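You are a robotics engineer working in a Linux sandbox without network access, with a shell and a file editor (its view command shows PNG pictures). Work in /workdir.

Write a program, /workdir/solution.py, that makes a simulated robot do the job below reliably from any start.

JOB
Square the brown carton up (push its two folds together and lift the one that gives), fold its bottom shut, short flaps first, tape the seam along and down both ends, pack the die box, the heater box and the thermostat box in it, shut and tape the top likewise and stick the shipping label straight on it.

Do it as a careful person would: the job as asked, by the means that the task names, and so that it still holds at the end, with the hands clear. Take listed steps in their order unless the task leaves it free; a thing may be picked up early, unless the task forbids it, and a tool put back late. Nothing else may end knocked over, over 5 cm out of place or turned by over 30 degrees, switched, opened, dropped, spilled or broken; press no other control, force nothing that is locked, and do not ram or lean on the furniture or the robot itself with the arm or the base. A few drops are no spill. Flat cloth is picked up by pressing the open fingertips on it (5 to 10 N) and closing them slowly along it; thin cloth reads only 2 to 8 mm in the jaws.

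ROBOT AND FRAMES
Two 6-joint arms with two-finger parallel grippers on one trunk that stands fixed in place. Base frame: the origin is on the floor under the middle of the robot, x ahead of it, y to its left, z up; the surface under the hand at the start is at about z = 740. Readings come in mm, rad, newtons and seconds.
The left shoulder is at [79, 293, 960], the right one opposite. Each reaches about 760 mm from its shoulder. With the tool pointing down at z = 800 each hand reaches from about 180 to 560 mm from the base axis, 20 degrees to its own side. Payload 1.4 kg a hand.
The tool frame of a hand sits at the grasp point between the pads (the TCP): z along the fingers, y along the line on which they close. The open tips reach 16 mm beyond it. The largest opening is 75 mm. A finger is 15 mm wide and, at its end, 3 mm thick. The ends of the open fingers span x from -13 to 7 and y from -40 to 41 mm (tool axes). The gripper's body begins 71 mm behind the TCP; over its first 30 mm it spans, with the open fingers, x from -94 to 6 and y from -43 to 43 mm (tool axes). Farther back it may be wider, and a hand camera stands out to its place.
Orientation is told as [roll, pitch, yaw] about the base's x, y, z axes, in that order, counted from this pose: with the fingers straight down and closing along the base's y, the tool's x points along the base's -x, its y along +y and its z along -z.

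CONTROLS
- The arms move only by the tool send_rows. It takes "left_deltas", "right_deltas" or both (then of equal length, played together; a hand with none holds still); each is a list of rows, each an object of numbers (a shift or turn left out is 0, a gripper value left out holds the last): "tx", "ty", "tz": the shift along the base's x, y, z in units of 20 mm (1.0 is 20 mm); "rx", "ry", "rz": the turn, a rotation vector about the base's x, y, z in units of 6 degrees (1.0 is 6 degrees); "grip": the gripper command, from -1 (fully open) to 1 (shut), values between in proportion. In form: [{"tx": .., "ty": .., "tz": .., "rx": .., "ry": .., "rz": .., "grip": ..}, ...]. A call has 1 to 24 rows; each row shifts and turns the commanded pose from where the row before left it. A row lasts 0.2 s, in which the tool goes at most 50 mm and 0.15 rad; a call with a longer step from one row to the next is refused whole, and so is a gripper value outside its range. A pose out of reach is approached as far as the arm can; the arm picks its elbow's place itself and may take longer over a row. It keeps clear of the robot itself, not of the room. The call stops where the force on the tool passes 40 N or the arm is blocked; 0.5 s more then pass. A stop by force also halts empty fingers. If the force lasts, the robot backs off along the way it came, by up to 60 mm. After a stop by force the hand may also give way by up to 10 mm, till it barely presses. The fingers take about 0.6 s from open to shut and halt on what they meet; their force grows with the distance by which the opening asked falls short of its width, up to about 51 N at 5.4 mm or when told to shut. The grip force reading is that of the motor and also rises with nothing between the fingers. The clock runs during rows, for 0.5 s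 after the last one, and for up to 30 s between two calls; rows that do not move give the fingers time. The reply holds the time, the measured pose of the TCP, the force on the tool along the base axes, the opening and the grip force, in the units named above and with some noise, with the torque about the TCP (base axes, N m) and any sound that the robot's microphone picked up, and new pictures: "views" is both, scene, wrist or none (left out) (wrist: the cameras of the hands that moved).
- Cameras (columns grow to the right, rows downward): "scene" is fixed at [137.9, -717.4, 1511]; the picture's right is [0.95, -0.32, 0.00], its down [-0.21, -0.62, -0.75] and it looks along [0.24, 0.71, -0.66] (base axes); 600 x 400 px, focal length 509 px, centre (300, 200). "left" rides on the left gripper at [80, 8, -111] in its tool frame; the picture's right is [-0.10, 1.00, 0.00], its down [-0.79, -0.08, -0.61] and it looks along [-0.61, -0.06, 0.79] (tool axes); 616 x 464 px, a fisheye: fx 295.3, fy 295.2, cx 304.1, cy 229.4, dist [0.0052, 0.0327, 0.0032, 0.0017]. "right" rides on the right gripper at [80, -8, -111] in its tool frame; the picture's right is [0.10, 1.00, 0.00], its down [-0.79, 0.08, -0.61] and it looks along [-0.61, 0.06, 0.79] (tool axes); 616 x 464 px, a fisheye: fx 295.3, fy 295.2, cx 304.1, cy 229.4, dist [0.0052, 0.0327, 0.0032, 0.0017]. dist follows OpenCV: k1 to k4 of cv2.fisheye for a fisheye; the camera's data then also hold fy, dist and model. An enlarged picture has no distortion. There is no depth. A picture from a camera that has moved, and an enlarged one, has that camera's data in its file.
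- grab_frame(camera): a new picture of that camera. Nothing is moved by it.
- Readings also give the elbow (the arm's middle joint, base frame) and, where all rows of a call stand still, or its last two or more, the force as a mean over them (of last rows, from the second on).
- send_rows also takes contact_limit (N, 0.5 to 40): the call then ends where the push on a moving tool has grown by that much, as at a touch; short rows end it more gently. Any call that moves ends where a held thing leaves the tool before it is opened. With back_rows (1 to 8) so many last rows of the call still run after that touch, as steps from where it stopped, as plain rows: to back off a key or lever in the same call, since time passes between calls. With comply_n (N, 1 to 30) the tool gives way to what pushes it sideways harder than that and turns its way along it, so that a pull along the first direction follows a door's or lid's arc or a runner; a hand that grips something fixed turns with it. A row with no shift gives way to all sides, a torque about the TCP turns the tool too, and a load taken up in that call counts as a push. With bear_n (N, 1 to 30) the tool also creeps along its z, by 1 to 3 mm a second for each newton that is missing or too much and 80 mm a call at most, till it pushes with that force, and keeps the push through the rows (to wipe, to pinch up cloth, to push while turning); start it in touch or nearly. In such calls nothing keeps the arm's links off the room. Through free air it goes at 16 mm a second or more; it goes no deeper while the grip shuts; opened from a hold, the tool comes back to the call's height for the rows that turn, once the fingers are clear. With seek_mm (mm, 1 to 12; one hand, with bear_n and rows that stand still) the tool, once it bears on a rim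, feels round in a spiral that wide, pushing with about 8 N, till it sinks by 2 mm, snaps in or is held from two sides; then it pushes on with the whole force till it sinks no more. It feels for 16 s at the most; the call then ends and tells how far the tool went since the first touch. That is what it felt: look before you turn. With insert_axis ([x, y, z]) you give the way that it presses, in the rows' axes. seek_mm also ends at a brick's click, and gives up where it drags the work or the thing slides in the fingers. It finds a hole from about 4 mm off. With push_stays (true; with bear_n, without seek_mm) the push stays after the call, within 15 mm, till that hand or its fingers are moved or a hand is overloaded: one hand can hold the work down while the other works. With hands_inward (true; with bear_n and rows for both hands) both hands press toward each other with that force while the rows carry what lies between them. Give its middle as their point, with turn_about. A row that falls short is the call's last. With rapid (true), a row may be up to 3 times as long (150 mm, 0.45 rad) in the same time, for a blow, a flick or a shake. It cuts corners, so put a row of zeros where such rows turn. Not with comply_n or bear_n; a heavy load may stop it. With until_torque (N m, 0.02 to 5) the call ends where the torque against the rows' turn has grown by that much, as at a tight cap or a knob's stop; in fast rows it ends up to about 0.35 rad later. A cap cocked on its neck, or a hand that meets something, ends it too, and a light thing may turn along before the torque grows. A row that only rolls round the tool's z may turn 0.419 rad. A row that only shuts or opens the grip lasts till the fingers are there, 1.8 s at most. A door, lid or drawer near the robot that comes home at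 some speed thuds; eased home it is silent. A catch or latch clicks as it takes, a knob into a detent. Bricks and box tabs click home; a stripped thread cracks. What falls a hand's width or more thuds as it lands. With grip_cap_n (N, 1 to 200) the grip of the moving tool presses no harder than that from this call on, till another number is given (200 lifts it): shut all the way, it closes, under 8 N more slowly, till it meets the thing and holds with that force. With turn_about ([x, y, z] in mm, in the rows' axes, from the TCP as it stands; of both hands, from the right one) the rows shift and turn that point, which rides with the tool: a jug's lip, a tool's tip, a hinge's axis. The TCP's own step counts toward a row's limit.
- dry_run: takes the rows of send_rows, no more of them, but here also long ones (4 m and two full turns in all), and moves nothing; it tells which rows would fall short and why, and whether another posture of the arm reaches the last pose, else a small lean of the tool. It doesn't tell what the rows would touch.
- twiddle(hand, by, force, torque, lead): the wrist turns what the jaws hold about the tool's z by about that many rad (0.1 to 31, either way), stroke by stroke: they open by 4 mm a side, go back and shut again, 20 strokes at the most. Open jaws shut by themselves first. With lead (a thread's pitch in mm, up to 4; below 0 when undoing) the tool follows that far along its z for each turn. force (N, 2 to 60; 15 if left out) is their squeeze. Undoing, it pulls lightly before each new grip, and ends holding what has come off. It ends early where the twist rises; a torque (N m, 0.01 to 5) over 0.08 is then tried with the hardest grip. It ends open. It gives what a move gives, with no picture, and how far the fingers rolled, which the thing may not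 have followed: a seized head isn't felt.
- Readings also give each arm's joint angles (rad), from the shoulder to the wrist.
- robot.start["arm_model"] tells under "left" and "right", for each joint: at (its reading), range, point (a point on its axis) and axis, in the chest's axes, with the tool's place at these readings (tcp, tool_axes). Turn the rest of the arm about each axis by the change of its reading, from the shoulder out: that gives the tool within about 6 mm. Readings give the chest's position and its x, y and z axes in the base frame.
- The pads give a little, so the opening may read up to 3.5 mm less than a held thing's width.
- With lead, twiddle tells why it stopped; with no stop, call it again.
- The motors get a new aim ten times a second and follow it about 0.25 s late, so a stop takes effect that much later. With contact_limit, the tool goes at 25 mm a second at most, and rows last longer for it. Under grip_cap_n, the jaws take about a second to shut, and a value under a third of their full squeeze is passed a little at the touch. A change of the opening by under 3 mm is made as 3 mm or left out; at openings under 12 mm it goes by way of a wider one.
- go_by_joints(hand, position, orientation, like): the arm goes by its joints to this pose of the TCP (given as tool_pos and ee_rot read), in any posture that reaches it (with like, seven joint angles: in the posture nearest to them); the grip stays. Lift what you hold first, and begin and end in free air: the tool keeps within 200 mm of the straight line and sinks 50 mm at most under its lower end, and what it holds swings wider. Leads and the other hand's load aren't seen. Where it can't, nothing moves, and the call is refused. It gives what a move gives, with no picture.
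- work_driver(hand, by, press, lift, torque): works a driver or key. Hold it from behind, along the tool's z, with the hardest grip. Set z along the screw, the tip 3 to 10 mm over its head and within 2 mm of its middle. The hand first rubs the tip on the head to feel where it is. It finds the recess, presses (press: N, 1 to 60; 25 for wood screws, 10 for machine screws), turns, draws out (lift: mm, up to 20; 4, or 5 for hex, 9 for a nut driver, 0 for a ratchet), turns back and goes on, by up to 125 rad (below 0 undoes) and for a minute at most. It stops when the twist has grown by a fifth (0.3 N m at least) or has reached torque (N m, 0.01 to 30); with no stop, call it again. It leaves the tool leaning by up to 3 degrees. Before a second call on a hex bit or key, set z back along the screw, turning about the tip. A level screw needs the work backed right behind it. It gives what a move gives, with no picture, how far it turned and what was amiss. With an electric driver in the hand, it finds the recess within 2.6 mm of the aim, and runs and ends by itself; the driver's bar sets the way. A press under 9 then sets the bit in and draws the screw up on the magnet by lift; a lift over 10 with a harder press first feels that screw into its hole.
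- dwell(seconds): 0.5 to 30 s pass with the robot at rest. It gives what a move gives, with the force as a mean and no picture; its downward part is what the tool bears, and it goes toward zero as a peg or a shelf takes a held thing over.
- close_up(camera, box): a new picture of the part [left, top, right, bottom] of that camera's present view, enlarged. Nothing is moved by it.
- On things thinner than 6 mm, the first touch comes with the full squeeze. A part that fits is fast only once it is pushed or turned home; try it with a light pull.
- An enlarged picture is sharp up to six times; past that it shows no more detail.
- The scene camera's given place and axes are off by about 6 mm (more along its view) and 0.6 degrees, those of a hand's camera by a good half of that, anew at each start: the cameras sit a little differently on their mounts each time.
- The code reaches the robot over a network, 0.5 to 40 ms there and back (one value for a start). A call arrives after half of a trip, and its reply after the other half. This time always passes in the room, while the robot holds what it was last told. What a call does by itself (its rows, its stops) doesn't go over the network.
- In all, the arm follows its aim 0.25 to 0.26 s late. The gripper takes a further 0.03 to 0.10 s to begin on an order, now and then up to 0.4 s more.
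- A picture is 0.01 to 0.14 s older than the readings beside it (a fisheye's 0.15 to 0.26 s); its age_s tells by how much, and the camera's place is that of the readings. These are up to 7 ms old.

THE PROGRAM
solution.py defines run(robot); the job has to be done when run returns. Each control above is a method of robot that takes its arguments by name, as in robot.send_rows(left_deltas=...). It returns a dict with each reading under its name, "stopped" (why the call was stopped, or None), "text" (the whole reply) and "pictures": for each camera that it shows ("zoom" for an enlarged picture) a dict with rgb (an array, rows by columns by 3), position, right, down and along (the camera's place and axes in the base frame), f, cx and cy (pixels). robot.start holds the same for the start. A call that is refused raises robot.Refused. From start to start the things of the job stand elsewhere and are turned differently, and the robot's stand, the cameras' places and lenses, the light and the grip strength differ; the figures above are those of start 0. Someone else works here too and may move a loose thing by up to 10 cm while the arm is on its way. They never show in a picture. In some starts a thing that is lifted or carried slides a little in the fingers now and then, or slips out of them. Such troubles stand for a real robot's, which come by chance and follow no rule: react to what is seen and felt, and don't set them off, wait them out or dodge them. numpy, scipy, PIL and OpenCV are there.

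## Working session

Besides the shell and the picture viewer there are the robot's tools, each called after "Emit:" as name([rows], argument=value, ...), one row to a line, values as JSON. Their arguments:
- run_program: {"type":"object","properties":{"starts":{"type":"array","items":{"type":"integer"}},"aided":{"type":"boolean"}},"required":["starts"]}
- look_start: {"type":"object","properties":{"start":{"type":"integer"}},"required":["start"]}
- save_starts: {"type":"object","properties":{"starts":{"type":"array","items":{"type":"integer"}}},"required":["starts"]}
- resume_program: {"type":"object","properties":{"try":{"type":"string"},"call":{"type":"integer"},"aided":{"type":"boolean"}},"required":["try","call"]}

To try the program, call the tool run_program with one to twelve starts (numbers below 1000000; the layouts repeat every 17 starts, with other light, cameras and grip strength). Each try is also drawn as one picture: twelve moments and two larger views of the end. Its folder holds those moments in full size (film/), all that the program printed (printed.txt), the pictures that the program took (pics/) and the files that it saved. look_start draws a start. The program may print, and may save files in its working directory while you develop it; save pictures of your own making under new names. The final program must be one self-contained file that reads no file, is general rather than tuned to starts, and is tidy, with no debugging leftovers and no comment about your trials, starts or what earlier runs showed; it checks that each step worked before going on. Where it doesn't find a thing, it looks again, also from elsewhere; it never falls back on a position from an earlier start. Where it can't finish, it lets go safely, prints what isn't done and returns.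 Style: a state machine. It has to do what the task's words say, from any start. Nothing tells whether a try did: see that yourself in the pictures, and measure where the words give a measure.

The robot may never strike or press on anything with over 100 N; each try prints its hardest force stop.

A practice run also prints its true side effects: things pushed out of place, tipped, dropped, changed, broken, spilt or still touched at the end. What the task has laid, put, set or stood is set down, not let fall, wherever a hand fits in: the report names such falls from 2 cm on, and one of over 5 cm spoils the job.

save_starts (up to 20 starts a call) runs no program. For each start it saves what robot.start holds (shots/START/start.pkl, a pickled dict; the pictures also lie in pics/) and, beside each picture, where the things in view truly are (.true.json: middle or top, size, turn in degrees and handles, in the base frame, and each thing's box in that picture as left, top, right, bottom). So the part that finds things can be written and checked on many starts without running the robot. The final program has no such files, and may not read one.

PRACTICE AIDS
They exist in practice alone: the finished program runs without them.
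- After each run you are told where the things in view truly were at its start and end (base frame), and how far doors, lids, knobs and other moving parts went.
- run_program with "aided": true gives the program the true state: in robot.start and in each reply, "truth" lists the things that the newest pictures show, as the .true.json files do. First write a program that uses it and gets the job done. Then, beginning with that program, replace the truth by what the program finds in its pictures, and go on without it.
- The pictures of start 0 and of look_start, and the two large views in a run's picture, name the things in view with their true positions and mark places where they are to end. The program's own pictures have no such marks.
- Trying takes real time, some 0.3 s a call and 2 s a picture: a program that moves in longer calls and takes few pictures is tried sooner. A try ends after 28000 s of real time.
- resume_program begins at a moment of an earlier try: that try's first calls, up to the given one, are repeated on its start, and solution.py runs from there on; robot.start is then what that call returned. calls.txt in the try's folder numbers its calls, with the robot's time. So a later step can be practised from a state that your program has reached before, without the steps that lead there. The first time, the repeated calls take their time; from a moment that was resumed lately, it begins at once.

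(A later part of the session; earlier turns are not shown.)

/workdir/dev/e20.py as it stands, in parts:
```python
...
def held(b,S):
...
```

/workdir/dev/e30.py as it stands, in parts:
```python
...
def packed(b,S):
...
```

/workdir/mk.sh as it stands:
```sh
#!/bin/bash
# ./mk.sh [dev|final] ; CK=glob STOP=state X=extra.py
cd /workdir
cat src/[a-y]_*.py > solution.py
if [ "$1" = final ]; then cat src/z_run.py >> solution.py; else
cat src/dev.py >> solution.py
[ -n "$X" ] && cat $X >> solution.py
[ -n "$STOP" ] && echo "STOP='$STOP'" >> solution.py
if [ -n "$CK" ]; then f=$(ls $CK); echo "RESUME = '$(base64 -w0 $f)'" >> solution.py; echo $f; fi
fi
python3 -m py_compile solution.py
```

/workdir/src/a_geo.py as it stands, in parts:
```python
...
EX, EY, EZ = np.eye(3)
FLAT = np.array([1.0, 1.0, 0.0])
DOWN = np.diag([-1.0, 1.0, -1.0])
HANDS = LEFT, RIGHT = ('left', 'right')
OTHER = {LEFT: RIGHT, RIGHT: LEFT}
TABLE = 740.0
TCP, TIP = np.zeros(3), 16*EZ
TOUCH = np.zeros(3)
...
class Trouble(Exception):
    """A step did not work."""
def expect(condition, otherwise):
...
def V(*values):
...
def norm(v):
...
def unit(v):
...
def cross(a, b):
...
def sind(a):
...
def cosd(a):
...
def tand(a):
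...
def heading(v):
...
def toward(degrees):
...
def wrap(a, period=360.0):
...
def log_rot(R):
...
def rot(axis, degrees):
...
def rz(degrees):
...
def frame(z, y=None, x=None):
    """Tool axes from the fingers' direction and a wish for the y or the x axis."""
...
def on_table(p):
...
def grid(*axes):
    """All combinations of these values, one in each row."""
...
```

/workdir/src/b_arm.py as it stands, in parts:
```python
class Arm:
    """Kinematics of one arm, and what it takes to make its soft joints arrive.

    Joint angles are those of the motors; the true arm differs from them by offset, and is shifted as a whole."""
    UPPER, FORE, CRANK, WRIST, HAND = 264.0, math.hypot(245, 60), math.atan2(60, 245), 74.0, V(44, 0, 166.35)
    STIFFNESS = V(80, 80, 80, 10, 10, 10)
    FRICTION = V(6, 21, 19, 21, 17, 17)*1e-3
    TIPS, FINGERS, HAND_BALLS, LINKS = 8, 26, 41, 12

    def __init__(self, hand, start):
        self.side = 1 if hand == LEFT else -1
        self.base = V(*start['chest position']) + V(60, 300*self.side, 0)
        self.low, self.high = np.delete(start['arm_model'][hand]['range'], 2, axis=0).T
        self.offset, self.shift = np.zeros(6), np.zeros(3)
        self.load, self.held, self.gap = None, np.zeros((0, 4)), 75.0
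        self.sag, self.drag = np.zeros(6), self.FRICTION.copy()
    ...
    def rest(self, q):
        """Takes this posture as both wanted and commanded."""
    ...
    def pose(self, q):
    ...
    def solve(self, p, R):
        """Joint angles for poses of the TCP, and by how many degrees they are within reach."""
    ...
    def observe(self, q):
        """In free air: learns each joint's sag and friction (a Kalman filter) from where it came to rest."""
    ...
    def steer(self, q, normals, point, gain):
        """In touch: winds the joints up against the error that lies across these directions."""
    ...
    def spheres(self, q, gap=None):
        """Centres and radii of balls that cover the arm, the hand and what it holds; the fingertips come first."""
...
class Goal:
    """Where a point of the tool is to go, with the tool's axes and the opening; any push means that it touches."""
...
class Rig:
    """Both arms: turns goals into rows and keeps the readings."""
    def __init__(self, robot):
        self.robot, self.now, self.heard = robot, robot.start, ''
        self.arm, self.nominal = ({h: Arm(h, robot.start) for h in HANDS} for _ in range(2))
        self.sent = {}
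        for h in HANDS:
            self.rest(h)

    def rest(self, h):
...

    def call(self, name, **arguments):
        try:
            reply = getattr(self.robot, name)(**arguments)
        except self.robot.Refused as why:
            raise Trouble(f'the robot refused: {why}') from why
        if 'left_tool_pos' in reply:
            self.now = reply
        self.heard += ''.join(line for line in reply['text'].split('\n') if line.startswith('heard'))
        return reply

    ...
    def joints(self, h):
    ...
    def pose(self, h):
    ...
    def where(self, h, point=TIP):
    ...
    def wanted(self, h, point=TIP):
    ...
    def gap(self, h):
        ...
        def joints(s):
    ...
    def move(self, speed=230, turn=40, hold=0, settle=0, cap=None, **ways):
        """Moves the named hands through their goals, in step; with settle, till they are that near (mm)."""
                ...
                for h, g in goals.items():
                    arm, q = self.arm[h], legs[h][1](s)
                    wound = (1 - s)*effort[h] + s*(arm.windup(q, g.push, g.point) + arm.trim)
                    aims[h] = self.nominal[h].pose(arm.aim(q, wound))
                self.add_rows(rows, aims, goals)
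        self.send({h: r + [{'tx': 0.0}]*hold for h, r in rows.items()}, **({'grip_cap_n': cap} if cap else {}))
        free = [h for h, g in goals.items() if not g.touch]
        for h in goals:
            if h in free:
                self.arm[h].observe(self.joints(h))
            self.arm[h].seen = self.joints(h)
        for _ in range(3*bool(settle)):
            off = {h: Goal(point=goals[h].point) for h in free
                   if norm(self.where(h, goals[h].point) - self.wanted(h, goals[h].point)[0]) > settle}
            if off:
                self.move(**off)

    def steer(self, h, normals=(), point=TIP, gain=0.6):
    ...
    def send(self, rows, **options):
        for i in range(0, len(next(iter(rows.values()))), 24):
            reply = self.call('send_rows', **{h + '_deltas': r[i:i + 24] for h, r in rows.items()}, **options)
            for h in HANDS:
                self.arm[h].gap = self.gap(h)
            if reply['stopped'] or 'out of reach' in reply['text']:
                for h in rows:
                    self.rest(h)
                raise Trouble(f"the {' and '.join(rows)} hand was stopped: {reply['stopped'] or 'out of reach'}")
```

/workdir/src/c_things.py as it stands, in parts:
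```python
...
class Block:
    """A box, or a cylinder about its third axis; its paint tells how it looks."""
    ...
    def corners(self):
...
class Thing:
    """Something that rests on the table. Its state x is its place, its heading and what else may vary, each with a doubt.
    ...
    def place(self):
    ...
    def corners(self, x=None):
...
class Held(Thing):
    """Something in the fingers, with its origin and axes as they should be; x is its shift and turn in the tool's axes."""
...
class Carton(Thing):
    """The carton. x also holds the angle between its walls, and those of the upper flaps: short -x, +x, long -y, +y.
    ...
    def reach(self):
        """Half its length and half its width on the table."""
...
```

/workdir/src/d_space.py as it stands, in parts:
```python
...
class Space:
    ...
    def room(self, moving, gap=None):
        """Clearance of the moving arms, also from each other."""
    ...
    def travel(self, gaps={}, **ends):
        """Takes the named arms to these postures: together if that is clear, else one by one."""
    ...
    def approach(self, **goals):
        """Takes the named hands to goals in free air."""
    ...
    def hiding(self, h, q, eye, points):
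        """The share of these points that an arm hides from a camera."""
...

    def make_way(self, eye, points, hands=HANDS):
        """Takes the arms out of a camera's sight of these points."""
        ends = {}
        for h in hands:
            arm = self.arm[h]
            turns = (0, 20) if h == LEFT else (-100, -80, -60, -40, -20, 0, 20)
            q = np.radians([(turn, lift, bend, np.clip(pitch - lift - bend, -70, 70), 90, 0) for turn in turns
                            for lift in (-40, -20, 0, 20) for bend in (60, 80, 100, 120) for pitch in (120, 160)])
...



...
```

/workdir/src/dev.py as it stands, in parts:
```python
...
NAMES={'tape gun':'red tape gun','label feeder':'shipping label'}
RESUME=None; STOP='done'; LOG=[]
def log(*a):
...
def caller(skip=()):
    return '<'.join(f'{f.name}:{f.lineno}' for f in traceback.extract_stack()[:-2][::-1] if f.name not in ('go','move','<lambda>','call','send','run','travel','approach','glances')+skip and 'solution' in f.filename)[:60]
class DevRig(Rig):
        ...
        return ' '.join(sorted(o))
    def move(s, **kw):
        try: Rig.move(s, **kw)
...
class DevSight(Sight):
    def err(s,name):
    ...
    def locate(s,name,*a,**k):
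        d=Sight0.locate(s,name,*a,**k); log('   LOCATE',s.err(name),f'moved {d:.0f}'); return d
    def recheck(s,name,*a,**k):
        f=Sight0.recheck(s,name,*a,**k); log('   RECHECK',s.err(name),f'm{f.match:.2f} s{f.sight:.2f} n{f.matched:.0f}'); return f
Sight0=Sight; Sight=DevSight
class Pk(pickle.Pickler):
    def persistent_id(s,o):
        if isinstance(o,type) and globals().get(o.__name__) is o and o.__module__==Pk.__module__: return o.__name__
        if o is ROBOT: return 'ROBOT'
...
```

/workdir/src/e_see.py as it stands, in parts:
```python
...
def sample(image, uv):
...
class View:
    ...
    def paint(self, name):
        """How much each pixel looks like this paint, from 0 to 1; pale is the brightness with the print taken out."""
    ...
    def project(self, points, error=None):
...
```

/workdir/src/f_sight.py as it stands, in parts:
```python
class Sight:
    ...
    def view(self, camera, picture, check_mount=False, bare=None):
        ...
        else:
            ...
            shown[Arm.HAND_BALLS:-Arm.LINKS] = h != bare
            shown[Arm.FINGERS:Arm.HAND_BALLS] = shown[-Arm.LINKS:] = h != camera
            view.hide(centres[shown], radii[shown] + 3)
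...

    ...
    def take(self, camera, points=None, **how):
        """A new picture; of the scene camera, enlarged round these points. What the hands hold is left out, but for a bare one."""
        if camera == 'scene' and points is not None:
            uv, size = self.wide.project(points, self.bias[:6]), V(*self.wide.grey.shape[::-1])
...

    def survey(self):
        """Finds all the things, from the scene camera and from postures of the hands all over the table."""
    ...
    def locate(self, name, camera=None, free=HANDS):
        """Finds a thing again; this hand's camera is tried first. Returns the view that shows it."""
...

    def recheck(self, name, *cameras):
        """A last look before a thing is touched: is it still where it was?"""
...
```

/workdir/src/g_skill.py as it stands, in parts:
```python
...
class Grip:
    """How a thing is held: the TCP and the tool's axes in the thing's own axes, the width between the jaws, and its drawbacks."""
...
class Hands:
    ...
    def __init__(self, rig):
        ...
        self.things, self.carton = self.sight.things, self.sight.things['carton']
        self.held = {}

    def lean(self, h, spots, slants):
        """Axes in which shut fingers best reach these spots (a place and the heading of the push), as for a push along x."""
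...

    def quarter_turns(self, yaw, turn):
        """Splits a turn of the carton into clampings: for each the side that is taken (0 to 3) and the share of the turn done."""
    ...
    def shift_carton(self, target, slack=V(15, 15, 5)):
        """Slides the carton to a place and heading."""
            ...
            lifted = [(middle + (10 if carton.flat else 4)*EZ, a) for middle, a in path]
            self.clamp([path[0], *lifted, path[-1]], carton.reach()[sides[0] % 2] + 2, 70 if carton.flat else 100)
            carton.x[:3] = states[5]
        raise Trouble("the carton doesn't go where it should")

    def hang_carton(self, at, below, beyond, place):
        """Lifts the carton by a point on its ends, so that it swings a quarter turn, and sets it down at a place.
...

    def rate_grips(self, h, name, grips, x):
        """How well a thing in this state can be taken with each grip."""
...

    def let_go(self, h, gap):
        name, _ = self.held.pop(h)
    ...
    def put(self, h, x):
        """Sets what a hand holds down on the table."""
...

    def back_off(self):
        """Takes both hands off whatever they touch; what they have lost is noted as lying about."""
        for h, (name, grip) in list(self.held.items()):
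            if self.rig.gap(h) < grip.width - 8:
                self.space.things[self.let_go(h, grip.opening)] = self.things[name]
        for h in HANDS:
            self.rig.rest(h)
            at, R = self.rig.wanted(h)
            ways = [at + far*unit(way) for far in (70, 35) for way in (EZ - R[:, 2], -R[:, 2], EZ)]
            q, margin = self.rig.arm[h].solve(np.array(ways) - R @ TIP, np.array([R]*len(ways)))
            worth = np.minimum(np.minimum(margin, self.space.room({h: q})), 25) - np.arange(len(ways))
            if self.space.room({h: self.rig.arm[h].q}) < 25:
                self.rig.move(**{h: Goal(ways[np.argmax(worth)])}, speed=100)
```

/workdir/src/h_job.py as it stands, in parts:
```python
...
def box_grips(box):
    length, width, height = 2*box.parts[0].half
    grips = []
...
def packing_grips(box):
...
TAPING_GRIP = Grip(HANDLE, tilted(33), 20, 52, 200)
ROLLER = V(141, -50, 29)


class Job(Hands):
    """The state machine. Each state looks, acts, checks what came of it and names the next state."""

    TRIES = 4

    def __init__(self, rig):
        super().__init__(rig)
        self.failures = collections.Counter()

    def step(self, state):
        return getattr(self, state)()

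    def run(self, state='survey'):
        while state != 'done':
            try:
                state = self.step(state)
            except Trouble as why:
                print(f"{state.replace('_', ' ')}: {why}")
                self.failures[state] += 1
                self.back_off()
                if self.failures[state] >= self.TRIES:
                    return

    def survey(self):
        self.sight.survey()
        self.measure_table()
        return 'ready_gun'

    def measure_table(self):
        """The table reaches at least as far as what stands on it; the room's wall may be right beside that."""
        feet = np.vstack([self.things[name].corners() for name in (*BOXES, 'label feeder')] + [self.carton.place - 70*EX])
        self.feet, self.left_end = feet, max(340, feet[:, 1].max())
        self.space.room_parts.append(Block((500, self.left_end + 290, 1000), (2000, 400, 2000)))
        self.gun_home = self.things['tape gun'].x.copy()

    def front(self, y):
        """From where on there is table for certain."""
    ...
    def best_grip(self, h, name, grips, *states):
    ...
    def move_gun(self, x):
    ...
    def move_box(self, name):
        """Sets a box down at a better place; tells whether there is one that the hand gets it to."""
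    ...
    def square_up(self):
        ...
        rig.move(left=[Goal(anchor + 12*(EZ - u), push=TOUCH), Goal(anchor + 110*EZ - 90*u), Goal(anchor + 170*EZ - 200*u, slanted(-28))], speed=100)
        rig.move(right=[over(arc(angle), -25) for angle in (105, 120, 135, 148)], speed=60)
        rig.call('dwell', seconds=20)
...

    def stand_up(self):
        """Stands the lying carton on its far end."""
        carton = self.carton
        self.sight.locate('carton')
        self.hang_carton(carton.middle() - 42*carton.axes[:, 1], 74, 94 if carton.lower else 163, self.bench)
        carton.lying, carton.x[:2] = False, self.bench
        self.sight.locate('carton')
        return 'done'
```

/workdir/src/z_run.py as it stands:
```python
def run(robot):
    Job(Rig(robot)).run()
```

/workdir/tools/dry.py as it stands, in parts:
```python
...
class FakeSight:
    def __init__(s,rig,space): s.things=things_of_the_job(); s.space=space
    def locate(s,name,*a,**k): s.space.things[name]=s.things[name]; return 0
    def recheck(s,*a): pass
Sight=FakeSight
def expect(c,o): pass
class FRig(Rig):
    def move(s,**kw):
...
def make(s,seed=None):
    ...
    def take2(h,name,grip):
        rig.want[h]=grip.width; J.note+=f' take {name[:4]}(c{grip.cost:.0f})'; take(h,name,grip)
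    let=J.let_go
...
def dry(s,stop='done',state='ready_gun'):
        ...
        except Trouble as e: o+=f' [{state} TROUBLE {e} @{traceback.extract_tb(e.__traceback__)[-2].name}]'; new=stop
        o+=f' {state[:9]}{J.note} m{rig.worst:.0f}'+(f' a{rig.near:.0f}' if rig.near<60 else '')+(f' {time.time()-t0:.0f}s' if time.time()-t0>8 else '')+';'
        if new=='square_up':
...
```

```bash
cd /workdir && python3 - <<'EOF'
def sub(f,a,b):
    s=open(f).read(); assert s.count(a)==1,(f,a,s.count(a)); open(f,'w').write(s.replace(a,b))
sub('src/b_arm.py',"TIPS, FINGERS, HAND_BALLS, LINKS = 8, 26, 41, 12","TIPS, FINGERS, PALM, HAND_BALLS, LINKS = 8, 26, 36, 41, 12")
sub('src/f_sight.py',"shown[Arm.FINGERS:Arm.HAND_BALLS]","shown[Arm.PALM:Arm.HAND_BALLS]")
s=open('src/d_space.py').read()
s=s[:s.index('    def make_way(')]+'''    def make_way(self, eye, points, hands=HANDS, berth=0):
        """Takes the arms out of a camera's sight of these points, and at least a berth away from them."""
        ends = {}
        for h in hands:
            arm = self.arm[h]
            turns = (0, 20) if h == LEFT else (-100, -80, -60, -40, -20, 0, 20)
            q = np.radians([(turn, lift, bend, np.clip(pitch - lift - bend, -70, 70), 90, 0) for turn in turns
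                            for lift in (-40, -20, 0, 20) for bend in (60, 80, 100, 120) for pitch in (120, 160)])
            q[:, 5] = np.clip(arm.q[5], -0.8, 0.8)
            q = np.vstack([arm.q, q])
            near = np.linalg.norm((arm.spheres(q)[0] - points.mean(0))*FLAT, axis=-1).min(1) < berth
            cost = np.abs(q - arm.q).max(1) + 12*self.hiding(h, q, eye, points) + 10*near
            ends[h] = q[np.argmin(cost + 20*((self.room({h: q}) < 30) | (arm.margin(q) < 8)))]
        self.travel(**ends)
'''
open('src/d_space.py','w').write(s)
sub('src/f_sight.py','''    def recheck(self, name, *cameras):''','''    def check_hold(self, h, form, origin, axes, doubt, *cameras):
        """Where the thing in a hand truly is: its origin and axes, given as they should be; None if it doesn't show there."""
        thing = Held(form, origin, axes, *self.rig.pose(h), doubt)
        fit = Fit([self.take(camera, thing.corners(), bare=h) for camera in cameras], [thing], self.bias, self.spread)
        return thing.pose(fit.states[0]) if fit.match > 0.5 and fit.matched > 20 else None

    def shows(self, view, paint, points):
        """The share of those of these points in sight that have this paint."""
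        uv = view.project(points)[None]
        seen = sample(view.whole, uv) > 0.9
        expect(seen.mean() > 0.5, 'the view is blocked')
        return float((sample(view.paint(paint), uv)[seen] > 0.4).mean())

    def recheck(self, name, *cameras):''')
sub('src/f_sight.py',"if camera == 'scene' and points is not None:","if camera == 'scene' and points is not None:")

s=open('src/g_skill.py').read()
a=s.index('    def lean('); b=s.index('    def quarter_turns(')
s=s[:a]+'''    def stand_aside(self, *hands):
        self.space.make_way(self.sight.wide.eye, self.carton.corners(), hands, 270)

    def lean(self, h, slants, spots, later=(), twists=(0, -25, 25)):
        """Axes in which shut fingers best reach these spots (a place and the heading of the push), as for a push along x.

        At the later spots the carton has come along."""
        options = grid(slants, range(-10, 55, 10), twists, (1, -1))
        R = np.array([frame(V(tand(slant), side*tand(pitch), -1), y=-side*EX) @ rz(twist) for slant, pitch, twist, side in options])
        rate = np.min([self.space.rate(h, at, rz(a) @ R, gap=0, tips=False, **{how: ['carton']})
                       for how, places in (('touching', spots), ('without', later)) for at, a in places], 0)
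        best = np.argmax(np.minimum(rate, 22) - np.abs(options[:, :3] - V(slants[0], 10, 0)) @ V(0.15, 0.05, 0.08))
        expect(rate[best] > -5, f'no room for the {h} hand')
        return R[best]

    def press(self, h, normal, force, point=TIP):
        """Presses on a face that is about where the hand is meant to be; returns how much farther on it is."""
        start = self.rig.wanted(h, point)[0]
        for _ in range(4):
            self.rig.move(**{h: Goal(push=force*normal, point=point)})
            at = self.rig.wanted(h, point)[0]
            beyond = (self.rig.where(h, point) - at) @ normal
            self.rig.move(**{h: Goal(at + beyond*normal, push=force*normal, point=point)}, speed=60)
            if abs(beyond) < 3:
                break
        return (self.rig.where(h, point) - start) @ normal

    def clamp(self, path, half, hover, squeeze=6):
        """Takes the carton between the shut fingers of both hands and carries it along a path of middles and headings."""
        rig, flat = self.rig, self.carton.flat
        (first, a), (last, b) = path[0], path[-1]
        stops = [(first, a), (first + hover*EZ, a), *path[1:], (last + hover*EZ, b)]
        R, offset = {}, dict.fromkeys(HANDS, np.zeros(3))
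        for h, side in self.SIDES.items():
            spots = [(middle - (half + 8)*toward(c + side), c + side) for middle, c in stops]
            R[h] = self.lean(h, (10, 18) if flat else (32, 40, 48, 22), spots[:2], spots[2:])

        def goals(middle, c, out, force=None):
            return {h: Goal(middle + offset[h] - (half + out)*toward(c + side), rz(c + side) @ R[h], 0,
                            None if force is None else force*toward(c + side)) for h, side in self.SIDES.items()}

        def go(*steps, **how):
            rig.move(**{h: [goals(*step)[h] for step in steps] for h in HANDS}, **how)

        def check(c):
            span = (rig.where(RIGHT) - rig.where(LEFT)) @ toward(c)
            expect(-17 < span - 2*half < 15, "the carton isn't between the fingers")
        wide = 12 if flat else 20
        self.space.approach(**goals(first + hover*EZ, a, wide + 6))
        self.sight.recheck('carton', *HANDS)
        go((first + 25*flat*EZ, a, wide), settle=3)
        if flat:
            go((first - 6*EZ, a, wide, 0), speed=60)
            offset = {h: (rig.where(h) - first)*EZ for h in HANDS}
        go((first, a, wide, 0), (first, a, -4, 0), (first, a, 0, squeeze/2), (first, a, 0, squeeze), speed=40)
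        check(a)
        for k in range(1, len(path), 3):
            for h in HANDS:
                rig.steer(h, [toward(path[k - 1][1]), EZ][:1 + flat])
            go(*[(middle, c, 0, squeeze) for middle, c in path[k:k + 3]], speed=70, turn=30)
            check(path[k:k + 3][-1][1])
        go((last, b, 0, 0), (last + 3*EZ, b, wide, 0), speed=60)
        go((last + hover*EZ, b, wide + 6))

'''+s[b:]
s=s.replace('''            self.clamp([path[0], *lifted, path[-1]], carton.reach()[sides[0] % 2] + 2, 70 if carton.flat else 100)
''','''            self.clamp([path[0], *lifted, path[-1]], carton.reach()[sides[0] % 2] + carton.flat, 70 if carton.flat else 90, 6 + len(self.packed))
''').replace("        self.held = {}\n","        self.held, self.packed = {}, []\n")
a=s.index('    def hang_carton('); b=s.index('    def rate_grips(')
s=s[:a]+'''    def roll_carton(self, before, height, place, form):
        """Rolls the carton a quarter turn away from the robot, into another form, and sets it down at a place.

        It is lifted by a point on its ends, so far before its middle and at this height, and swings round by its own weight."""
        carton = self.carton
        carton.x[2] = a = wrap(carton.x[2] + 90, 180) - 90
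        ahead = toward(a + 90)
        at = carton.place - before*ahead + height*EZ
        beyond = max((carton.corners() - at) @ toward(heading(carton.axes @ toward(carton.x[3] if not carton.form.lying else 90))))
        end = on_table(place) + (height - (74 if carton.form.lying else 121))*ahead + (beyond - 1)*EZ
        top = end*FLAT + (TABLE + math.hypot(beyond, height) + 4)*EZ - 10*ahead
        path = [(at + s*(top - at), a) for s in np.linspace(0, 1, 4)] + [(top + s*(end - top) + lift*EZ, a) for s, lift in ((0.5, 0), (1, 0), (1, -1))]
        carton.other_forms = [form]
        try:
            self.clamp(path, 104, 100, 5)
            carton.x[:2], carton.form, carton.other_forms = place, form, [carton.form]
        finally:
            self.space.things['carton'] = unknown = Thing([Block((0, 0, 88), (220, 300, 176))])
            unknown.x = V(*(carton.x[:2] + place)/2, a)

    def fold(self, flap, path):
        """One hand pushes a flap in about its crease, while the other keeps the carton from sliding.

        The path gives the fingertips' way inward and upward from the crease, and the slope and strength of their push."""
        rig, carton = self.rig, self.carton
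        crease, inward = carton.crease(flap)
        h, a = (LEFT if inward[1] < 0 else RIGHT), heading(inward)
        across = (carton.LONG, carton.SHORT)[flap > 1] + carton.CARD

        def spot(d, z):
            return crease + d*inward + z*EZ
        before, carton.x[4 + flap] = carton.x[4 + flap], 120
        try:
            pusher = rz(a) @ self.lean(h, (22, 30, 14), [(spot(*step[:2]), a) for step in [(-25, 90), *path]])
        finally:
            carton.x[4 + flap] = before
        backstop = rz(a + 180) @ self.lean(OTHER[h], (25, 33, 17), [(spot(across + d, z), a + 180) for d, z in ((25, 90), (4, -16))])

        def go(*steps, **how):
            rig.move(**{h: [Goal(spot(d, z), pusher, 0, push) for (d, z, push), _ in steps],
                        OTHER[h]: [Goal(spot(across + d, z), backstop, 0, push) for _, (d, z, push) in steps]}, **how)
        self.space.approach(**{h: Goal(spot(-25, 90), pusher, 0), OTHER[h]: Goal(spot(across + 25, 90), backstop, 0)})
        self.sight.recheck('carton', *HANDS)
        crease = carton.crease(flap)[0]
        go(((-22, 57, None), (20, -16, None)), settle=3)
        steps = [((d, z, force*(cosd(slope)*inward - sind(slope)*EZ)), (4, -16, -0.7*force*cosd(slope)*inward)) for d, z, slope, force in path]
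        go(((-12, 57, TOUCH), (4, -16, TOUCH)), *steps[:3], speed=60)
        go(*steps[3:], speed=60, hold=10*(flap > 1))
        short = (rig.where(h) - rig.wanted(h)[0]) @ EZ
        go(((50, 22, TOUCH), (10, -16, TOUCH)), ((35, 55, TOUCH), (25, -10, TOUCH)), speed=80)
        go(((25, 90, None), (25, 90, None)))
        return short

'''+s[b:]
a=s.index('    def let_go(')
s=s[:a]+'''    def check_grip(self, h, *cameras):
        """Looks how a held thing sits in the fingers by now."""
        name, grip = self.held[h]
        expect(self.rig.gap(h) > grip.width - 8, f'the {name} has slipped out of the fingers')
        tcp, R = self.rig.pose(h)
        axes = R @ grip.R.T
        seen = self.sight.check_hold(h, self.things[name].form, tcp - axes @ grip.at, axes, (5, 1.5, 5, 0.7, 5, 0.7), *cameras)
        if seen is not None:
            origin, axes = seen
            self.held[h] = name, Grip(axes.T @ (tcp - origin), axes.T @ R, grip.width, grip.opening, grip.squeeze)
        return self.held[h][1]

'''+s[a:]
a=s.index('    def back_off(')
s=s[:a]+'''    def back_off(self):
        """Takes both hands off whatever they touch; what they have lost is noted as lying about."""
        for h, (name, grip) in list(self.held.items()):
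            if self.rig.gap(h) < grip.width - 8:
                self.space.things[self.let_go(h, grip.opening)] = self.things[name]
        goals = {}
        for h in HANDS:
            at, R = self.rig.where(h), self.rig.wanted(h)[1]
            ways = np.array([at + far*unit(way) for far in (100, 70, 35) for way in (-R[:, 2], EZ - R[:, 2], EZ)])
            q, margin = self.rig.arm[h].solve(ways - R @ TIP, np.array([R]*len(ways)))
            worth = np.minimum(np.minimum(margin, self.space.room({h: q})), 15) - np.arange(len(ways))
            if at[2] < 1000:
                goals[h] = Goal(ways[np.argmax(worth)])
        if goals:
            self.rig.move(**goals, speed=100)
        self.rig.realign()


'''
open('src/g_skill.py','w').write(s)
sub('src/b_arm.py','''            if reply['stopped'] or 'out of reach' in reply['text']:
                for h in rows:
                    self.rest(h)
''','''            if reply['stopped'] or 'out of reach' in reply['text']:
                for h in rows:
                    self.rest(h)
                self.adrift |= set(rows)
''')
sub('src/b_arm.py',"        self.sent = {}\n","        self.sent, self.adrift = {}, set()\n")
sub('src/b_arm.py','''    def call(self, name, **arguments):''','''    def realign(self):
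        """After a stop the commanded pose isn't known for sure; a move by the joints, in free air, sets it anew."""
        for h in sorted(self.adrift):
            self.adrift.remove(h)
            p, R = self.sent[h]
            self.call('go_by_joints', hand=h, position=p.tolist(), orientation=Rotation.from_matrix(R @ DOWN).as_euler('xyz').tolist(),
                      like=list(self.now[h + '_joint angles']))
            self.arm[h].observe(self.joints(h))

    def call(self, name, **arguments):''')
EOF
```

```text
(no output)
```

```bash
cd /workdir && python3 - <<'EOF'
def sub(f,a,b):
    s=open(f).read(); assert s.count(a)==1,(f,a,s.count(a)); open(f,'w').write(s.replace(a,b))
sub('src/b_arm.py',"            if h in free:\n                self.arm[h].observe","            if h in free and h not in self.adrift:\n                self.arm[h].observe")
g='src/g_skill.py'
s=open(g).read()
a=s.index("        ahead = toward(a + 90)\n"); b=s.index("        top = end*FLAT")
s=s[:a]+'''        ahead, lying = toward(a + 90), carton.form.lying
        at = carton.place - before*ahead + height*EZ + lying*(height - 72)/tand(carton.x[3])*toward(a)
        beyond = before + (74 if not lying else 52 if carton.form.lower_shut else 121)
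        end = on_table(place) + (height - (74 if lying else 121))*ahead + (beyond - 1)*EZ
'''+s[b:]
s=s.replace('''    def roll_carton(''','''    def turn_carton(self, degrees, place=None):
        """Slides the standing carton to its place, with either end toward this heading."""
        yaw = self.carton.x[2]
        self.shift_carton(V(*(self.bench if place is None else place), yaw + wrap(degrees - yaw, 180)))

    def roll_carton(''')
open(g,'w').write(s)
f='src/f_sight.py'
s=open(f).read()
s=s[:s.index('    def recheck(')]+'''    def recheck(self, name, *cameras, tolerance=14):
        """A last look before a thing is touched: is it still where it was?"""
        thing = self.things[name]
        fit = Fit([self.take(camera, thing.corners()) for camera in cameras], [thing], self.bias, self.spread, (18, 10, 6, 3, 3), trust=2)
        expect(fit.match > 0.55 or fit.sight < 0.1, f'the {name} is no longer where it was')
        if fit.matched > 25:
            before, thing.x = thing.x, fit.states[0]
            expect(norm((thing.x - before)[:3]) < tolerance, f'the {name} has moved')
        return fit


'''
open(f,'w').write(s)

h='src/h_job.py'
s=open(h).read()
s=s.replace('box.parts[0]','box.form[0]')
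a=s.index("ROLLER = V(141"); b=s.index("    def survey(self):")
s=s[:a]+'''ROLLER = V(141, -50, 29)
SHORT_FOLD = ((-2, 58, 0, 2), (20, 55, 20, 4), (41, 43, 45, 4), (52, 22, 70, 4), (53, 2, 90, 4), (51, -15, 90, 4), (48, -30, 90, 4), (45, -43, 90, 4))
LONG_FOLD = ((-4, 58, 0, 2), (8, 58, 15, 5), (20, 56, 25, 6), (41, 43, 45, 6), (52, 22, 70, 6), (53, 4, 90, 6), (53, 2, 90, 9))
LANES = {'die box': (1, 37, -24, 0), 'heater box': (1, 35, 36, 9), 'thermostat box': (-1, 62, -20, 0)}


class Job(Hands):
    """The state machine. Each state looks, acts, checks what came of it and names the next state."""

    TRIES = 5

    def __init__(self, rig):
        super().__init__(rig)
        self.failures, self.taped, self.troubled = collections.Counter(), 0, False

    def step(self, state):
        if self.troubled:
            self.recover()
        return getattr(self, state)()

    def run(self, state='survey'):
        while state != 'done':
            try:
                state = self.step(state)
            except Trouble as why:
                print(f"{state.replace('_', ' ')}: {why}")
                self.troubled = True
                self.failures[state] += 1
                if self.failures[state] >= self.TRIES:
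                    return

    def recover(self):
        """Frees the hands, so that a state can begin anew."""
        self.back_off()
        for h, (name, _) in list(self.held.items()):
            self.put(h, self.things[name].x)
        self.troubled = False

'''+s[b:]
s=s[:s.index("    def stand_up(self):")]+'''    def stand_up(self):
        """Stands the lying carton on its far end."""
        carton = self.carton
        self.sight.locate('carton')
        if carton.form.lying:
            self.roll_carton(38 if carton.form.lower_shut else 33, 33, self.bench, carton.form._replace(lying=False))
            self.sight.locate('carton')
            expect(not carton.form.lying, "the carton doesn't stand")
        return 'pack' if carton.form.lower_shut else 'fold_short_flaps'

    def fold_short_flaps(self):
        """Folds them well past flat, one by one, and then holds both down for a while, so that they spring back less."""
        rig, carton = self.rig, self.carton
        self.turn_carton(-90)
        carton.doubt[4:] = 15, 15, 5, 5
        for flap in (0, 1):
            self.fold(flap, SHORT_FOLD)
            carton.x[4 + flap] = 70
        self.sight.recheck('carton', *HANDS, tolerance=25)
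        creases = {LEFT if inward[1] < 0 else RIGHT: (crease, inward) for crease, inward in map(carton.crease, (0, 1))}
        axes = {h: rz(heading(inward)) @ self.lean(h, (16, 22), [(crease + 47*inward + z*EZ, heading(inward)) for z in (70, -45)], twists=(0,))
                for h, (crease, inward) in creases.items()}

        def both(*steps, **how):
            rig.move(**{h: [Goal(crease + d*inward + z*EZ, axes[h], 0, force and -force*EZ) for d, z, force in steps]
                        for h, (crease, inward) in creases.items()}, **how)
        both((40, 80, None), (48, 40, None), settle=3)
        both((52, 10, 4), (51, -15, 4), (48, -30, 4), (45, -45, 4), speed=70)
        rig.call('dwell', seconds=25)
        both((52, -10, 3), (52, 20, 1), speed=70)
        both((30, 90, None))
        carton.x[4:6] = 80
        return 'fold_long_flaps'

    def fold_long_flaps(self):
        carton = self.carton
        self.turn_carton(-45)
        carton.x[2] = wrap(carton.x[2] + 45, 180) - 45
        carton.doubt[4:] = 0, 0, 15, 15
        for flap in (2, 3):
            if self.fold(flap, LONG_FOLD) > 25:
                self.failures['fold_long_flaps'] += 1
                expect(self.failures['fold_long_flaps'] < self.TRIES, "a long flap doesn't go down")
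                return 'fold_short_flaps'
            carton.x[4 + flap] = 48
        self.taped = 0
        return 'tape_end'

    def tape_end(self):
        """Tapes up the far end and along the seam till past its middle; the left hand holds the flaps down at first."""
        rig, carton = self.rig, self.carton
        yaw = -45 - 180*self.taped
        self.shift_carton(V(*self.bench, yaw))
        self.sight.locate('tape gun')
        self.take(RIGHT, 'tape gun', TAPING_GRIP)

        def roller(far, up, push=None):
            along, grip = -toward(heading(carton.axes[:, 0])*1.0 + 180*self.taped), self.held[RIGHT][1]
            ahead, back = -cosd(15)*EZ - sind(15)*along, sind(15)*EZ - cosd(15)*along
            return Goal(carton.top + far*along + up*EZ, np.column_stack([ahead, back, cross(ahead, back)]) @ grip.R,
                        push=None if push is None else push[0]*along - push[1]*EZ, point=grip.R.T @ (ROLLER - grip.at))

        def holder(up, push=None):
            along = -toward(carton.x[2] + 180*self.taped)
            return Goal(carton.top + 55*along + up*EZ, frame(-sind(35)*along - cosd(35)*EZ, y=cross(along, EZ)), 70,
                        None if push is None else -push[0]*along - push[1]*EZ)
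        self.space.approach(left=holder(75), right=roller(-150, 30))
        self.sight.recheck('carton', LEFT, 'scene', tolerance=25)
        self.check_grip(RIGHT, 'scene', RIGHT)
        along = -toward(carton.x[2] + 180*self.taped)
        rig.move(left=holder(50), right=roller(-140, -45), settle=2, speed=100)
        for steps in ((30, 1), (18, 4)), ((9, 6), (2, 8)):
            rig.move(left=[holder(up, (0, force)) for up, force in steps], speed=50)
            rig.steer(LEFT, [EZ])
        top = 2 + self.press(LEFT, -EZ, 13)*-1
        expect(abs(top) < 14, "the long flaps don't go down")
        carton.form = carton.form._replace(upper_shut=True)
        rig.move(right=roller(-118, -45, (1, 0)), speed=40)
        wall = -118 + self.press(RIGHT, along, 4, roller(0, 0).point)
        expect(abs(wall + 116) < 16, "the roller doesn't meet the carton's end")
        rig.heard = ''
        for steps in (((wall, -45, 5, 0), (wall, -25, 5, 0)), ((wall, -3, 5, 0),), ((wall + 3, 8, 4, 3), (wall + 12, 12, 1, 5), (wall + 25, 12, 0, 6))):
            rig.steer(RIGHT, [along], roller(0, 0).point)
            rig.move(left=holder(top, (steps[-1][2]*0.6, 13)), right=[roller(far, up, push) for far, up, *push in steps], speed=30)
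        level = 12 - self.press(RIGHT, -EZ, 6, roller(0, 0).point)
        for far in (-60, -30):
            rig.steer(RIGHT, [EZ], roller(0, 0).point)
            rig.move(right=roller(far, level, (0, 6)), speed=35)
        rig.move(left=[holder(15, (0, 0)), Goal(holder(60).at + 70*along)], speed=100)
        for far in (0, 25):
            rig.steer(RIGHT, [EZ], roller(0, 0).point)
            rig.move(right=roller(far, level, (0, 7)), speed=35)
        rig.move(right=[roller(25, level + 20), roller(-20, 70)], speed=100)
        self.put(RIGHT, self.things['tape gun'].x)
        return 'check_tape'

    def check_tape(self):
        """Turns the taped end to the scene camera and looks at the tape."""
        carton = self.carton
        self.shift_carton(V(*self.bench, (-135, -270)[self.taped]))
        self.stand_aside(*HANDS)
        view, out = self.sight.locate('carton'), toward(carton.x[2] + 180*self.taped)
        across = cross(EZ, out)
        seam = [carton.top + far*out + side*across for far in range(0, 96, 5) for side in (-12, 12)]
        end = [carton.top + 104*out - down*EZ + side*across for down in range(8, 36, 3) for side in (-12, 12)]
        shares = [self.sight.shows(view, 'orange', np.array(points)) for points in (seam, end)]
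        print('tape', shares)
        if min(shares) < 0.8:
            self.failures['check_tape'] += 1
            expect(self.failures['check_tape'] < self.TRIES, "the tape doesn't stick")
            return 'tape_end'
        self.taped += 1
        carton.x[4:], carton.doubt[3:] = 0, 0
        return 'tape_end' if self.taped < 2 else 'stick_label' if carton.form.lower_shut else 'tip_over'

    def tip_over(self):
        """Lays the carton on its side, with the taped bottom away from the robot."""
        carton = self.carton
        self.sight.locate('carton')
        if not carton.form.lying:
            self.turn_carton(-90)
            self.roll_carton(45, 90, self.bench, Carton.ON_ITS_SIDE)
            self.sight.locate('carton')
            expect(carton.form.lying, "the carton doesn't lie down")
        return 'stand_up'

    def lane(self, name):
        """Where a box goes in the carton, as a function of the way along, aside and up, and of the hand's lean: its origin and axes."""
        along = toward(wrap(self.carton.x[2] - 45, 180) + 45)
        outward, along = cross(along, EZ), LANES[name][0]*along
        return lambda a, w, up, lean: (self.carton.place + a*along + w*outward + (8 + up)*EZ, rot(cross(outward, EZ), lean) @ rz(heading(along)))

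    def pack(self):
        """Packs the next box: the long ones side by side at one end, the small one at the other."""
        rig, carton = self.rig, self.carton
        name = next(name for name in LANES if name not in self.packed)
        box = self.things[name]
        self.turn_carton(-136, self.bench + V(-15, 10))
        self.stand_aside(RIGHT)
        self.sight.locate(name, free=[LEFT])
        grip, worth = self.best_grip(LEFT, name, packing_grips(box), box.x)
        if worth < -50:
            expect(self.move_box(name), f'no way to take the {name}')
            return 'pack'
        self.take(LEFT, name, grip)
        _, a, w, lean = LANES[name]

        def goal(*where, **how):
            origin, axes = self.lane(name)(*where)
            axes = axes @ rz(180*(grip.R[0, 0] < 0))
            return Goal(origin + axes @ grip.at, axes @ grip.R, point=TCP, **how)
        grip, near = self.held[LEFT][1], a - 10
        high = next((k for k in range(10, 40, 5) if self.space.rate(LEFT, goal(near, 0, 182, k).at, goal(near, 0, 182, k).R, TCP) > 10), 40)
        way = [(near, 0, 182, high), (near, 0.3*w, 70, max(lean, 6)), (a, w, 52, lean)]
        self.space.approach(left=goal(*way[0]))
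        self.sight.recheck('carton', LEFT, 'scene', tolerance=25)
        grip = self.check_grip(LEFT, LEFT, 'scene')
        rig.move(left=goal(*way[0]), settle=3)
        rig.move(left=[goal(*where) for where in way[1:]], speed=100, settle=3)
        rig.move(left=goal(a, w, 7, lean, push=TOUCH), speed=60)
        self.let_go(LEFT, grip.width + 10)
        self.packed.append(name)
        rig.move(left=[goal(*where) for where in way[::-1]], speed=120)
        origin, axes = self.lane(name)(a, w, 0, 0)
        box.x, box.raised = V(*origin[:2], heading(axes[:, 0])), 8
        self.sight.recheck(name, LEFT, tolerance=100)
        return 'pack' if len(self.packed) < len(LANES) else 'fold_short_flaps'

    def stick_label(self):
        """Peels the label off by its free end, lays it on from the other end, and presses it on."""
        rig, carton, feeder = self.rig, self.carton, self.things['label feeder']
        self.turn_carton(-90)
        self.stand_aside(RIGHT)
        self.sight.locate('label feeder', free=[LEFT])

        def jaws(along, pitch, side):
            return frame(cosd(pitch)*along - sind(pitch)*EZ, x=side*cross(EZ, along))

        def pinch(back, up=0, **how):
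            return Goal(feeder.place - (47 + back)*feeder.axes[:, 1] + (75 + up)*EZ, jaws(feeder.axes[:, 1], pitch, side), **how)

        def laying(slope, back=0, up=0, **how):
            along = toward(wrap(carton.x[2] + 90, 180) - 90)
            middle = carton.top + 26*cross(along, EZ)
            return Goal(middle + (57 - back)*along - 101*(cosd(slope)*along - sind(slope)*EZ) + up*EZ, jaws(along, 32, side), **how)
        options = []
        for pitch, side in grid((30, 25, 20, 36, 42, 48), (1, -1)):
            goals = pinch(0), pinch(45), pinch(0, 130), laying(46, 0, 35), laying(8), laying(8, 90, 50)
            rate = min(self.space.rate(LEFT, goal.at, goal.R, gap=26, touching=['carton', 'label feeder']) for goal in goals)
            options.append((min(rate, 15) - 0.3*abs(pitch - 30), pitch, side))
        _, pitch, side = max(options)
        self.space.approach(left=pinch(45, gap=26))
        self.sight.recheck('label feeder', LEFT, 'scene', tolerance=25)
        rig.move(left=pinch(30), settle=2)
        rig.move(left=pinch(0), speed=50, settle=2)
        rig.move(left=Goal(gap=0, push=TOUCH), hold=4, cap=200)
        rig.move(left=[pinch(0, up) for up in (75, 130)], speed=50)
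        tcp, R = rig.pose(LEFT)
        rig.arm[LEFT].held = np.array([(x, -y, z, 16) for x in (-24, 24) for z, y in ((45, 0), (80, 0), (110, 0), (80, 20), (110, 30), (80, -20), (110, -30))], float)
        self.space.approach(left=laying(46, 0, 35))
        rig.arm[LEFT].held = np.zeros((0, 4))
        self.sight.recheck('carton', 'scene', LEFT, tolerance=25)
        rig.move(left=laying(46, 0, 20), settle=2)
        rig.move(left=[laying(slope) for slope in (44, 35, 25, 15, 10)], speed=40)
        along = toward(wrap(carton.x[2] + 90, 180) - 90)
        middle = carton.top + 26*cross(along, EZ)
        axes = rz(heading(-along)) @ self.lean(RIGHT, (24, 32), [(middle + far*along + up*EZ, heading(-along)) for far in (36, -38) for up in (0, 60)])

        def dab(far):
            rig.move(right=Goal(middle + far*along + 20*EZ, axes, 0))
            rig.move(right=[Goal(middle + far*along, push=-force*EZ) for force in (1, 8)], speed=40, hold=2)
        self.space.approach(right=Goal(middle + 36*along + 60*EZ, axes, 0))
        dab(36)
        rig.move(left=Goal(gap=22, push=TOUCH), hold=3)
        rig.move(left=[laying(8, back, push=TOUCH) for back in (4, 50)], speed=25)
        rig.move(left=laying(8, 110, 70), speed=100)
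        for far in (36, 0, -40):
            if far < 36:
                dab(far)
            rig.move(right=Goal(middle + far*along + 20*EZ), speed=80)
        return 'return_gun'

    def return_gun(self):
        gun = self.things['tape gun']
        self.stand_aside(LEFT)
        self.sight.locate('tape gun')
        if norm(gun.x[:2] - self.gun_home[:2]) > 15 or abs(wrap(gun.x[2] - self.gun_home[2])) > 8:
            self.move_gun(V(*self.gun_home[:2], gun.x[2] + wrap(self.gun_home[2] - gun.x[2])))
            return 'return_gun'
        self.stand_aside(*HANDS)
        return 'done'
'''
s=s.replace("-toward(heading(carton.axes[:, 0])*1.0 + 180*self.taped)","-toward(carton.x[2] + 180*self.taped)")
s=s.replace("top = 2 + self.press(LEFT, -EZ, 13)*-1","top = 2 - self.press(LEFT, -EZ, 13)")
s=s.replace("for angle in (105, 120, 135, 148)]","for angle in (105, 120, 132, 141)]")
open(h,'w').write(s)

d='src/dev.py'
sub(d,"if f.name not in ('go','move','<lambda>','call','send','run','travel','approach','glances')+skip and 'solution' in f.filename)[:60]","if f.name not in ('go','move','<lambda>','call','send','run','travel','approach','glances','step','logged','both','<listcomp>')+skip and f.lineno<DEV0 and 'solution' in f.filename)[:44]")
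sub(d,"RESUME=None;","import sys; DEV0=sys._getframe().f_lineno\nRESUME=None;")
sub(d,"d=Sight0.locate(s,name,*a,**k); log('   LOCATE',s.err(name),f'moved {d:.0f}'); return d","d=Sight0.locate(s,name,*a,**k); log('   LOCATE',s.err(name)); return d")
sub(d,"""        f=Sight0.recheck(s,name,*a,**k); log('   RECHECK',s.err(name),f'm{f.match:.2f} s{f.sight:.2f} n{f.matched:.0f}'); return f
""","""        try: return Sight0.recheck(s,name,*a,**k)
        finally: log('   RECHECK',s.err(name),LASTFIT[0])
    def check_hold(s,h,form,origin,axes,*a):
        r=Sight0.check_hold(s,h,form,origin,axes,*a); R=s.rig.pose(h)[1]
        log('   HOLD',r and (R.T@(r[0]-origin),R.T@np.degrees(log_rot(r[1]@axes.T))),LASTFIT[0]); return r
LASTFIT=['']; Fit0=Fit
class Fit(Fit0):
    def __init__(f,*a,**k):
        Fit0.__init__(f,*a,**k); LASTFIT[0]=f'm{f.match:.2f} s{f.sight:.2f} n{f.matched:.0f}'
""")
sub(d,"    def move(s, **kw):","    def realign(s):\n        if s.adrift: log('   REALIGN',s.adrift)\n        Rig.realign(s)\n    def move(s, **kw):")
sub(d,"if isinstance(o,type) and globals().get(o.__name__) is o and o.__module__==Pk.__module__: return o.__name__","if isinstance(o,type) and globals().get(o.__name__) is o and (o is Form or o.__module__==Pk.__module__): return o.__name__")

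t='tools/dry.py'
s=open(t).read()
s=s.replace("    def recheck(s,*a): pass\n","    def recheck(s,*a,**k): pass\n    def check_hold(s,*a): return None\n    def shows(s,*a): return 1\n    wide=type('W',(),dict(eye=V(138,-717,1511)))\n")
s=s.replace("s.space.things[name]=s.things[name]; return 0","s.space.things[name]=s.things[name]; s.things[name].other_forms=[]")
s=s.replace("def expect(c,o): pass","def expect(c,o):\n    if not c and ('no room' in o or 'no way' in o): raise Trouble(o)")
s=s.replace("o+=f' {state[:9]}{J.note} m{rig.worst:.0f}'","o+=f' {state[:6]}{state[-2:]}{J.note} m{rig.worst:.0f}'")
s=s.replace("J.note+=f' take {name[:4]}(c{grip.cost:.0f})'; ","J.note+=f' {name[:2]}(c{grip.cost:.0f})'*(name!='tape gun'); ")
s=s.replace("Pool(4)","Pool(2)")
open(t,'w').write(s)
EOF
grep -n "parts" tools/*.py | head; head -12 tools/ev.py; time python3 tools/dry.py 7 3
```

```text
tools/replay.py:26:        f=Fit([v],[t for t in sp.things.values() if t.parts is not LEAFLET],S.bias,S.spread*1e-6,(15,8,5,3,3),trust=100)
import pickle,sys,glob,json,time
for f in sorted(glob.glob('/workdir/src/[a-y]_*.py')): exec(open(f).read())
from PIL import Image, ImageDraw
np.set_printoptions(precision=1,suppress=True,linewidth=200)
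NAMES={'tape gun':'red tape gun','label feeder':'shipping label'}
def things_of(T):
    th={}
    for n,t in (things_of_the_job()|{'leaflet':Thing(LEAFLET)}).items():
        if n=='carton':
            if 'back wall' not in T: continue
            yaw=T['inside']['yaw'] if 'inside' in T else T['brown carton']['yaw']; t.x[:2]=V(*T['back wall']['centre'])[:2]-70*toward(yaw)[:2]; t.x[2]=yaw
        elif NAMES.get(n,n) in T: k=T[NAMES.get(n,n)]; t.x=V(*k['centre'][:2],k['yaw'])
tape [1, 1]
tape [1, 1]
tape [1, 1]
tape [1, 1]
tape [1, 1]
tape [1, 1]
tape [1, 1]
tape [1, 1]
7: ready_un m30; make_rom m99; squareup m26; stand_up m23; fold_sps m25; fold_lps m23 a54; tape_end m24 a27; check_pe m22; tape_end m22 a27; check_pe m23; tip_over m23; stand_up m27; packck di(c0) m11; packck he(c0) <lpack:392 -18> <lpack:393 -11> <llet_go:244 -6> <lpack:396 -18> m-18; packck th(c0) m13; fold_sps m15; fold_lps m24 a54; tape_end m24 a27; check_pe <lgo:67 2> <lgo:67 3> <lgo:67 -2> m-2; tape_end m4 a27; check_pe m25; stick_el m16; returnun m35; returnun m90; t=849
3: ready_un m27; make_rom di(c3) m30; make_rom m99; squareup m25; stand_up m23; fold_sps m25; fold_lps m23 a54; tape_end m27 a27; check_pe m22; tape_end m21 a27; check_pe m23; tip_over m23; stand_up m27; packck di(c0) m15; packck di(c0) m11; packck he(c0) <lpack:392 -18> <lpack:393 -11> <llet_go:244 -6> <lpack:396 -18> m-18; packck th(c0) m13; fold_sps m15; fold_lps m24 a54; tape_end m27 a27; check_pe m17; tape_end m4 a27; check_pe m25; stick_el m12; returnun m32; returnun m90; t=881
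real	0m26.750s
user	0m46.185s
sys	0m0.755s
```

```bash
cd /workdir
STOP=pack ./mk.sh
```

```text
(no output)
```

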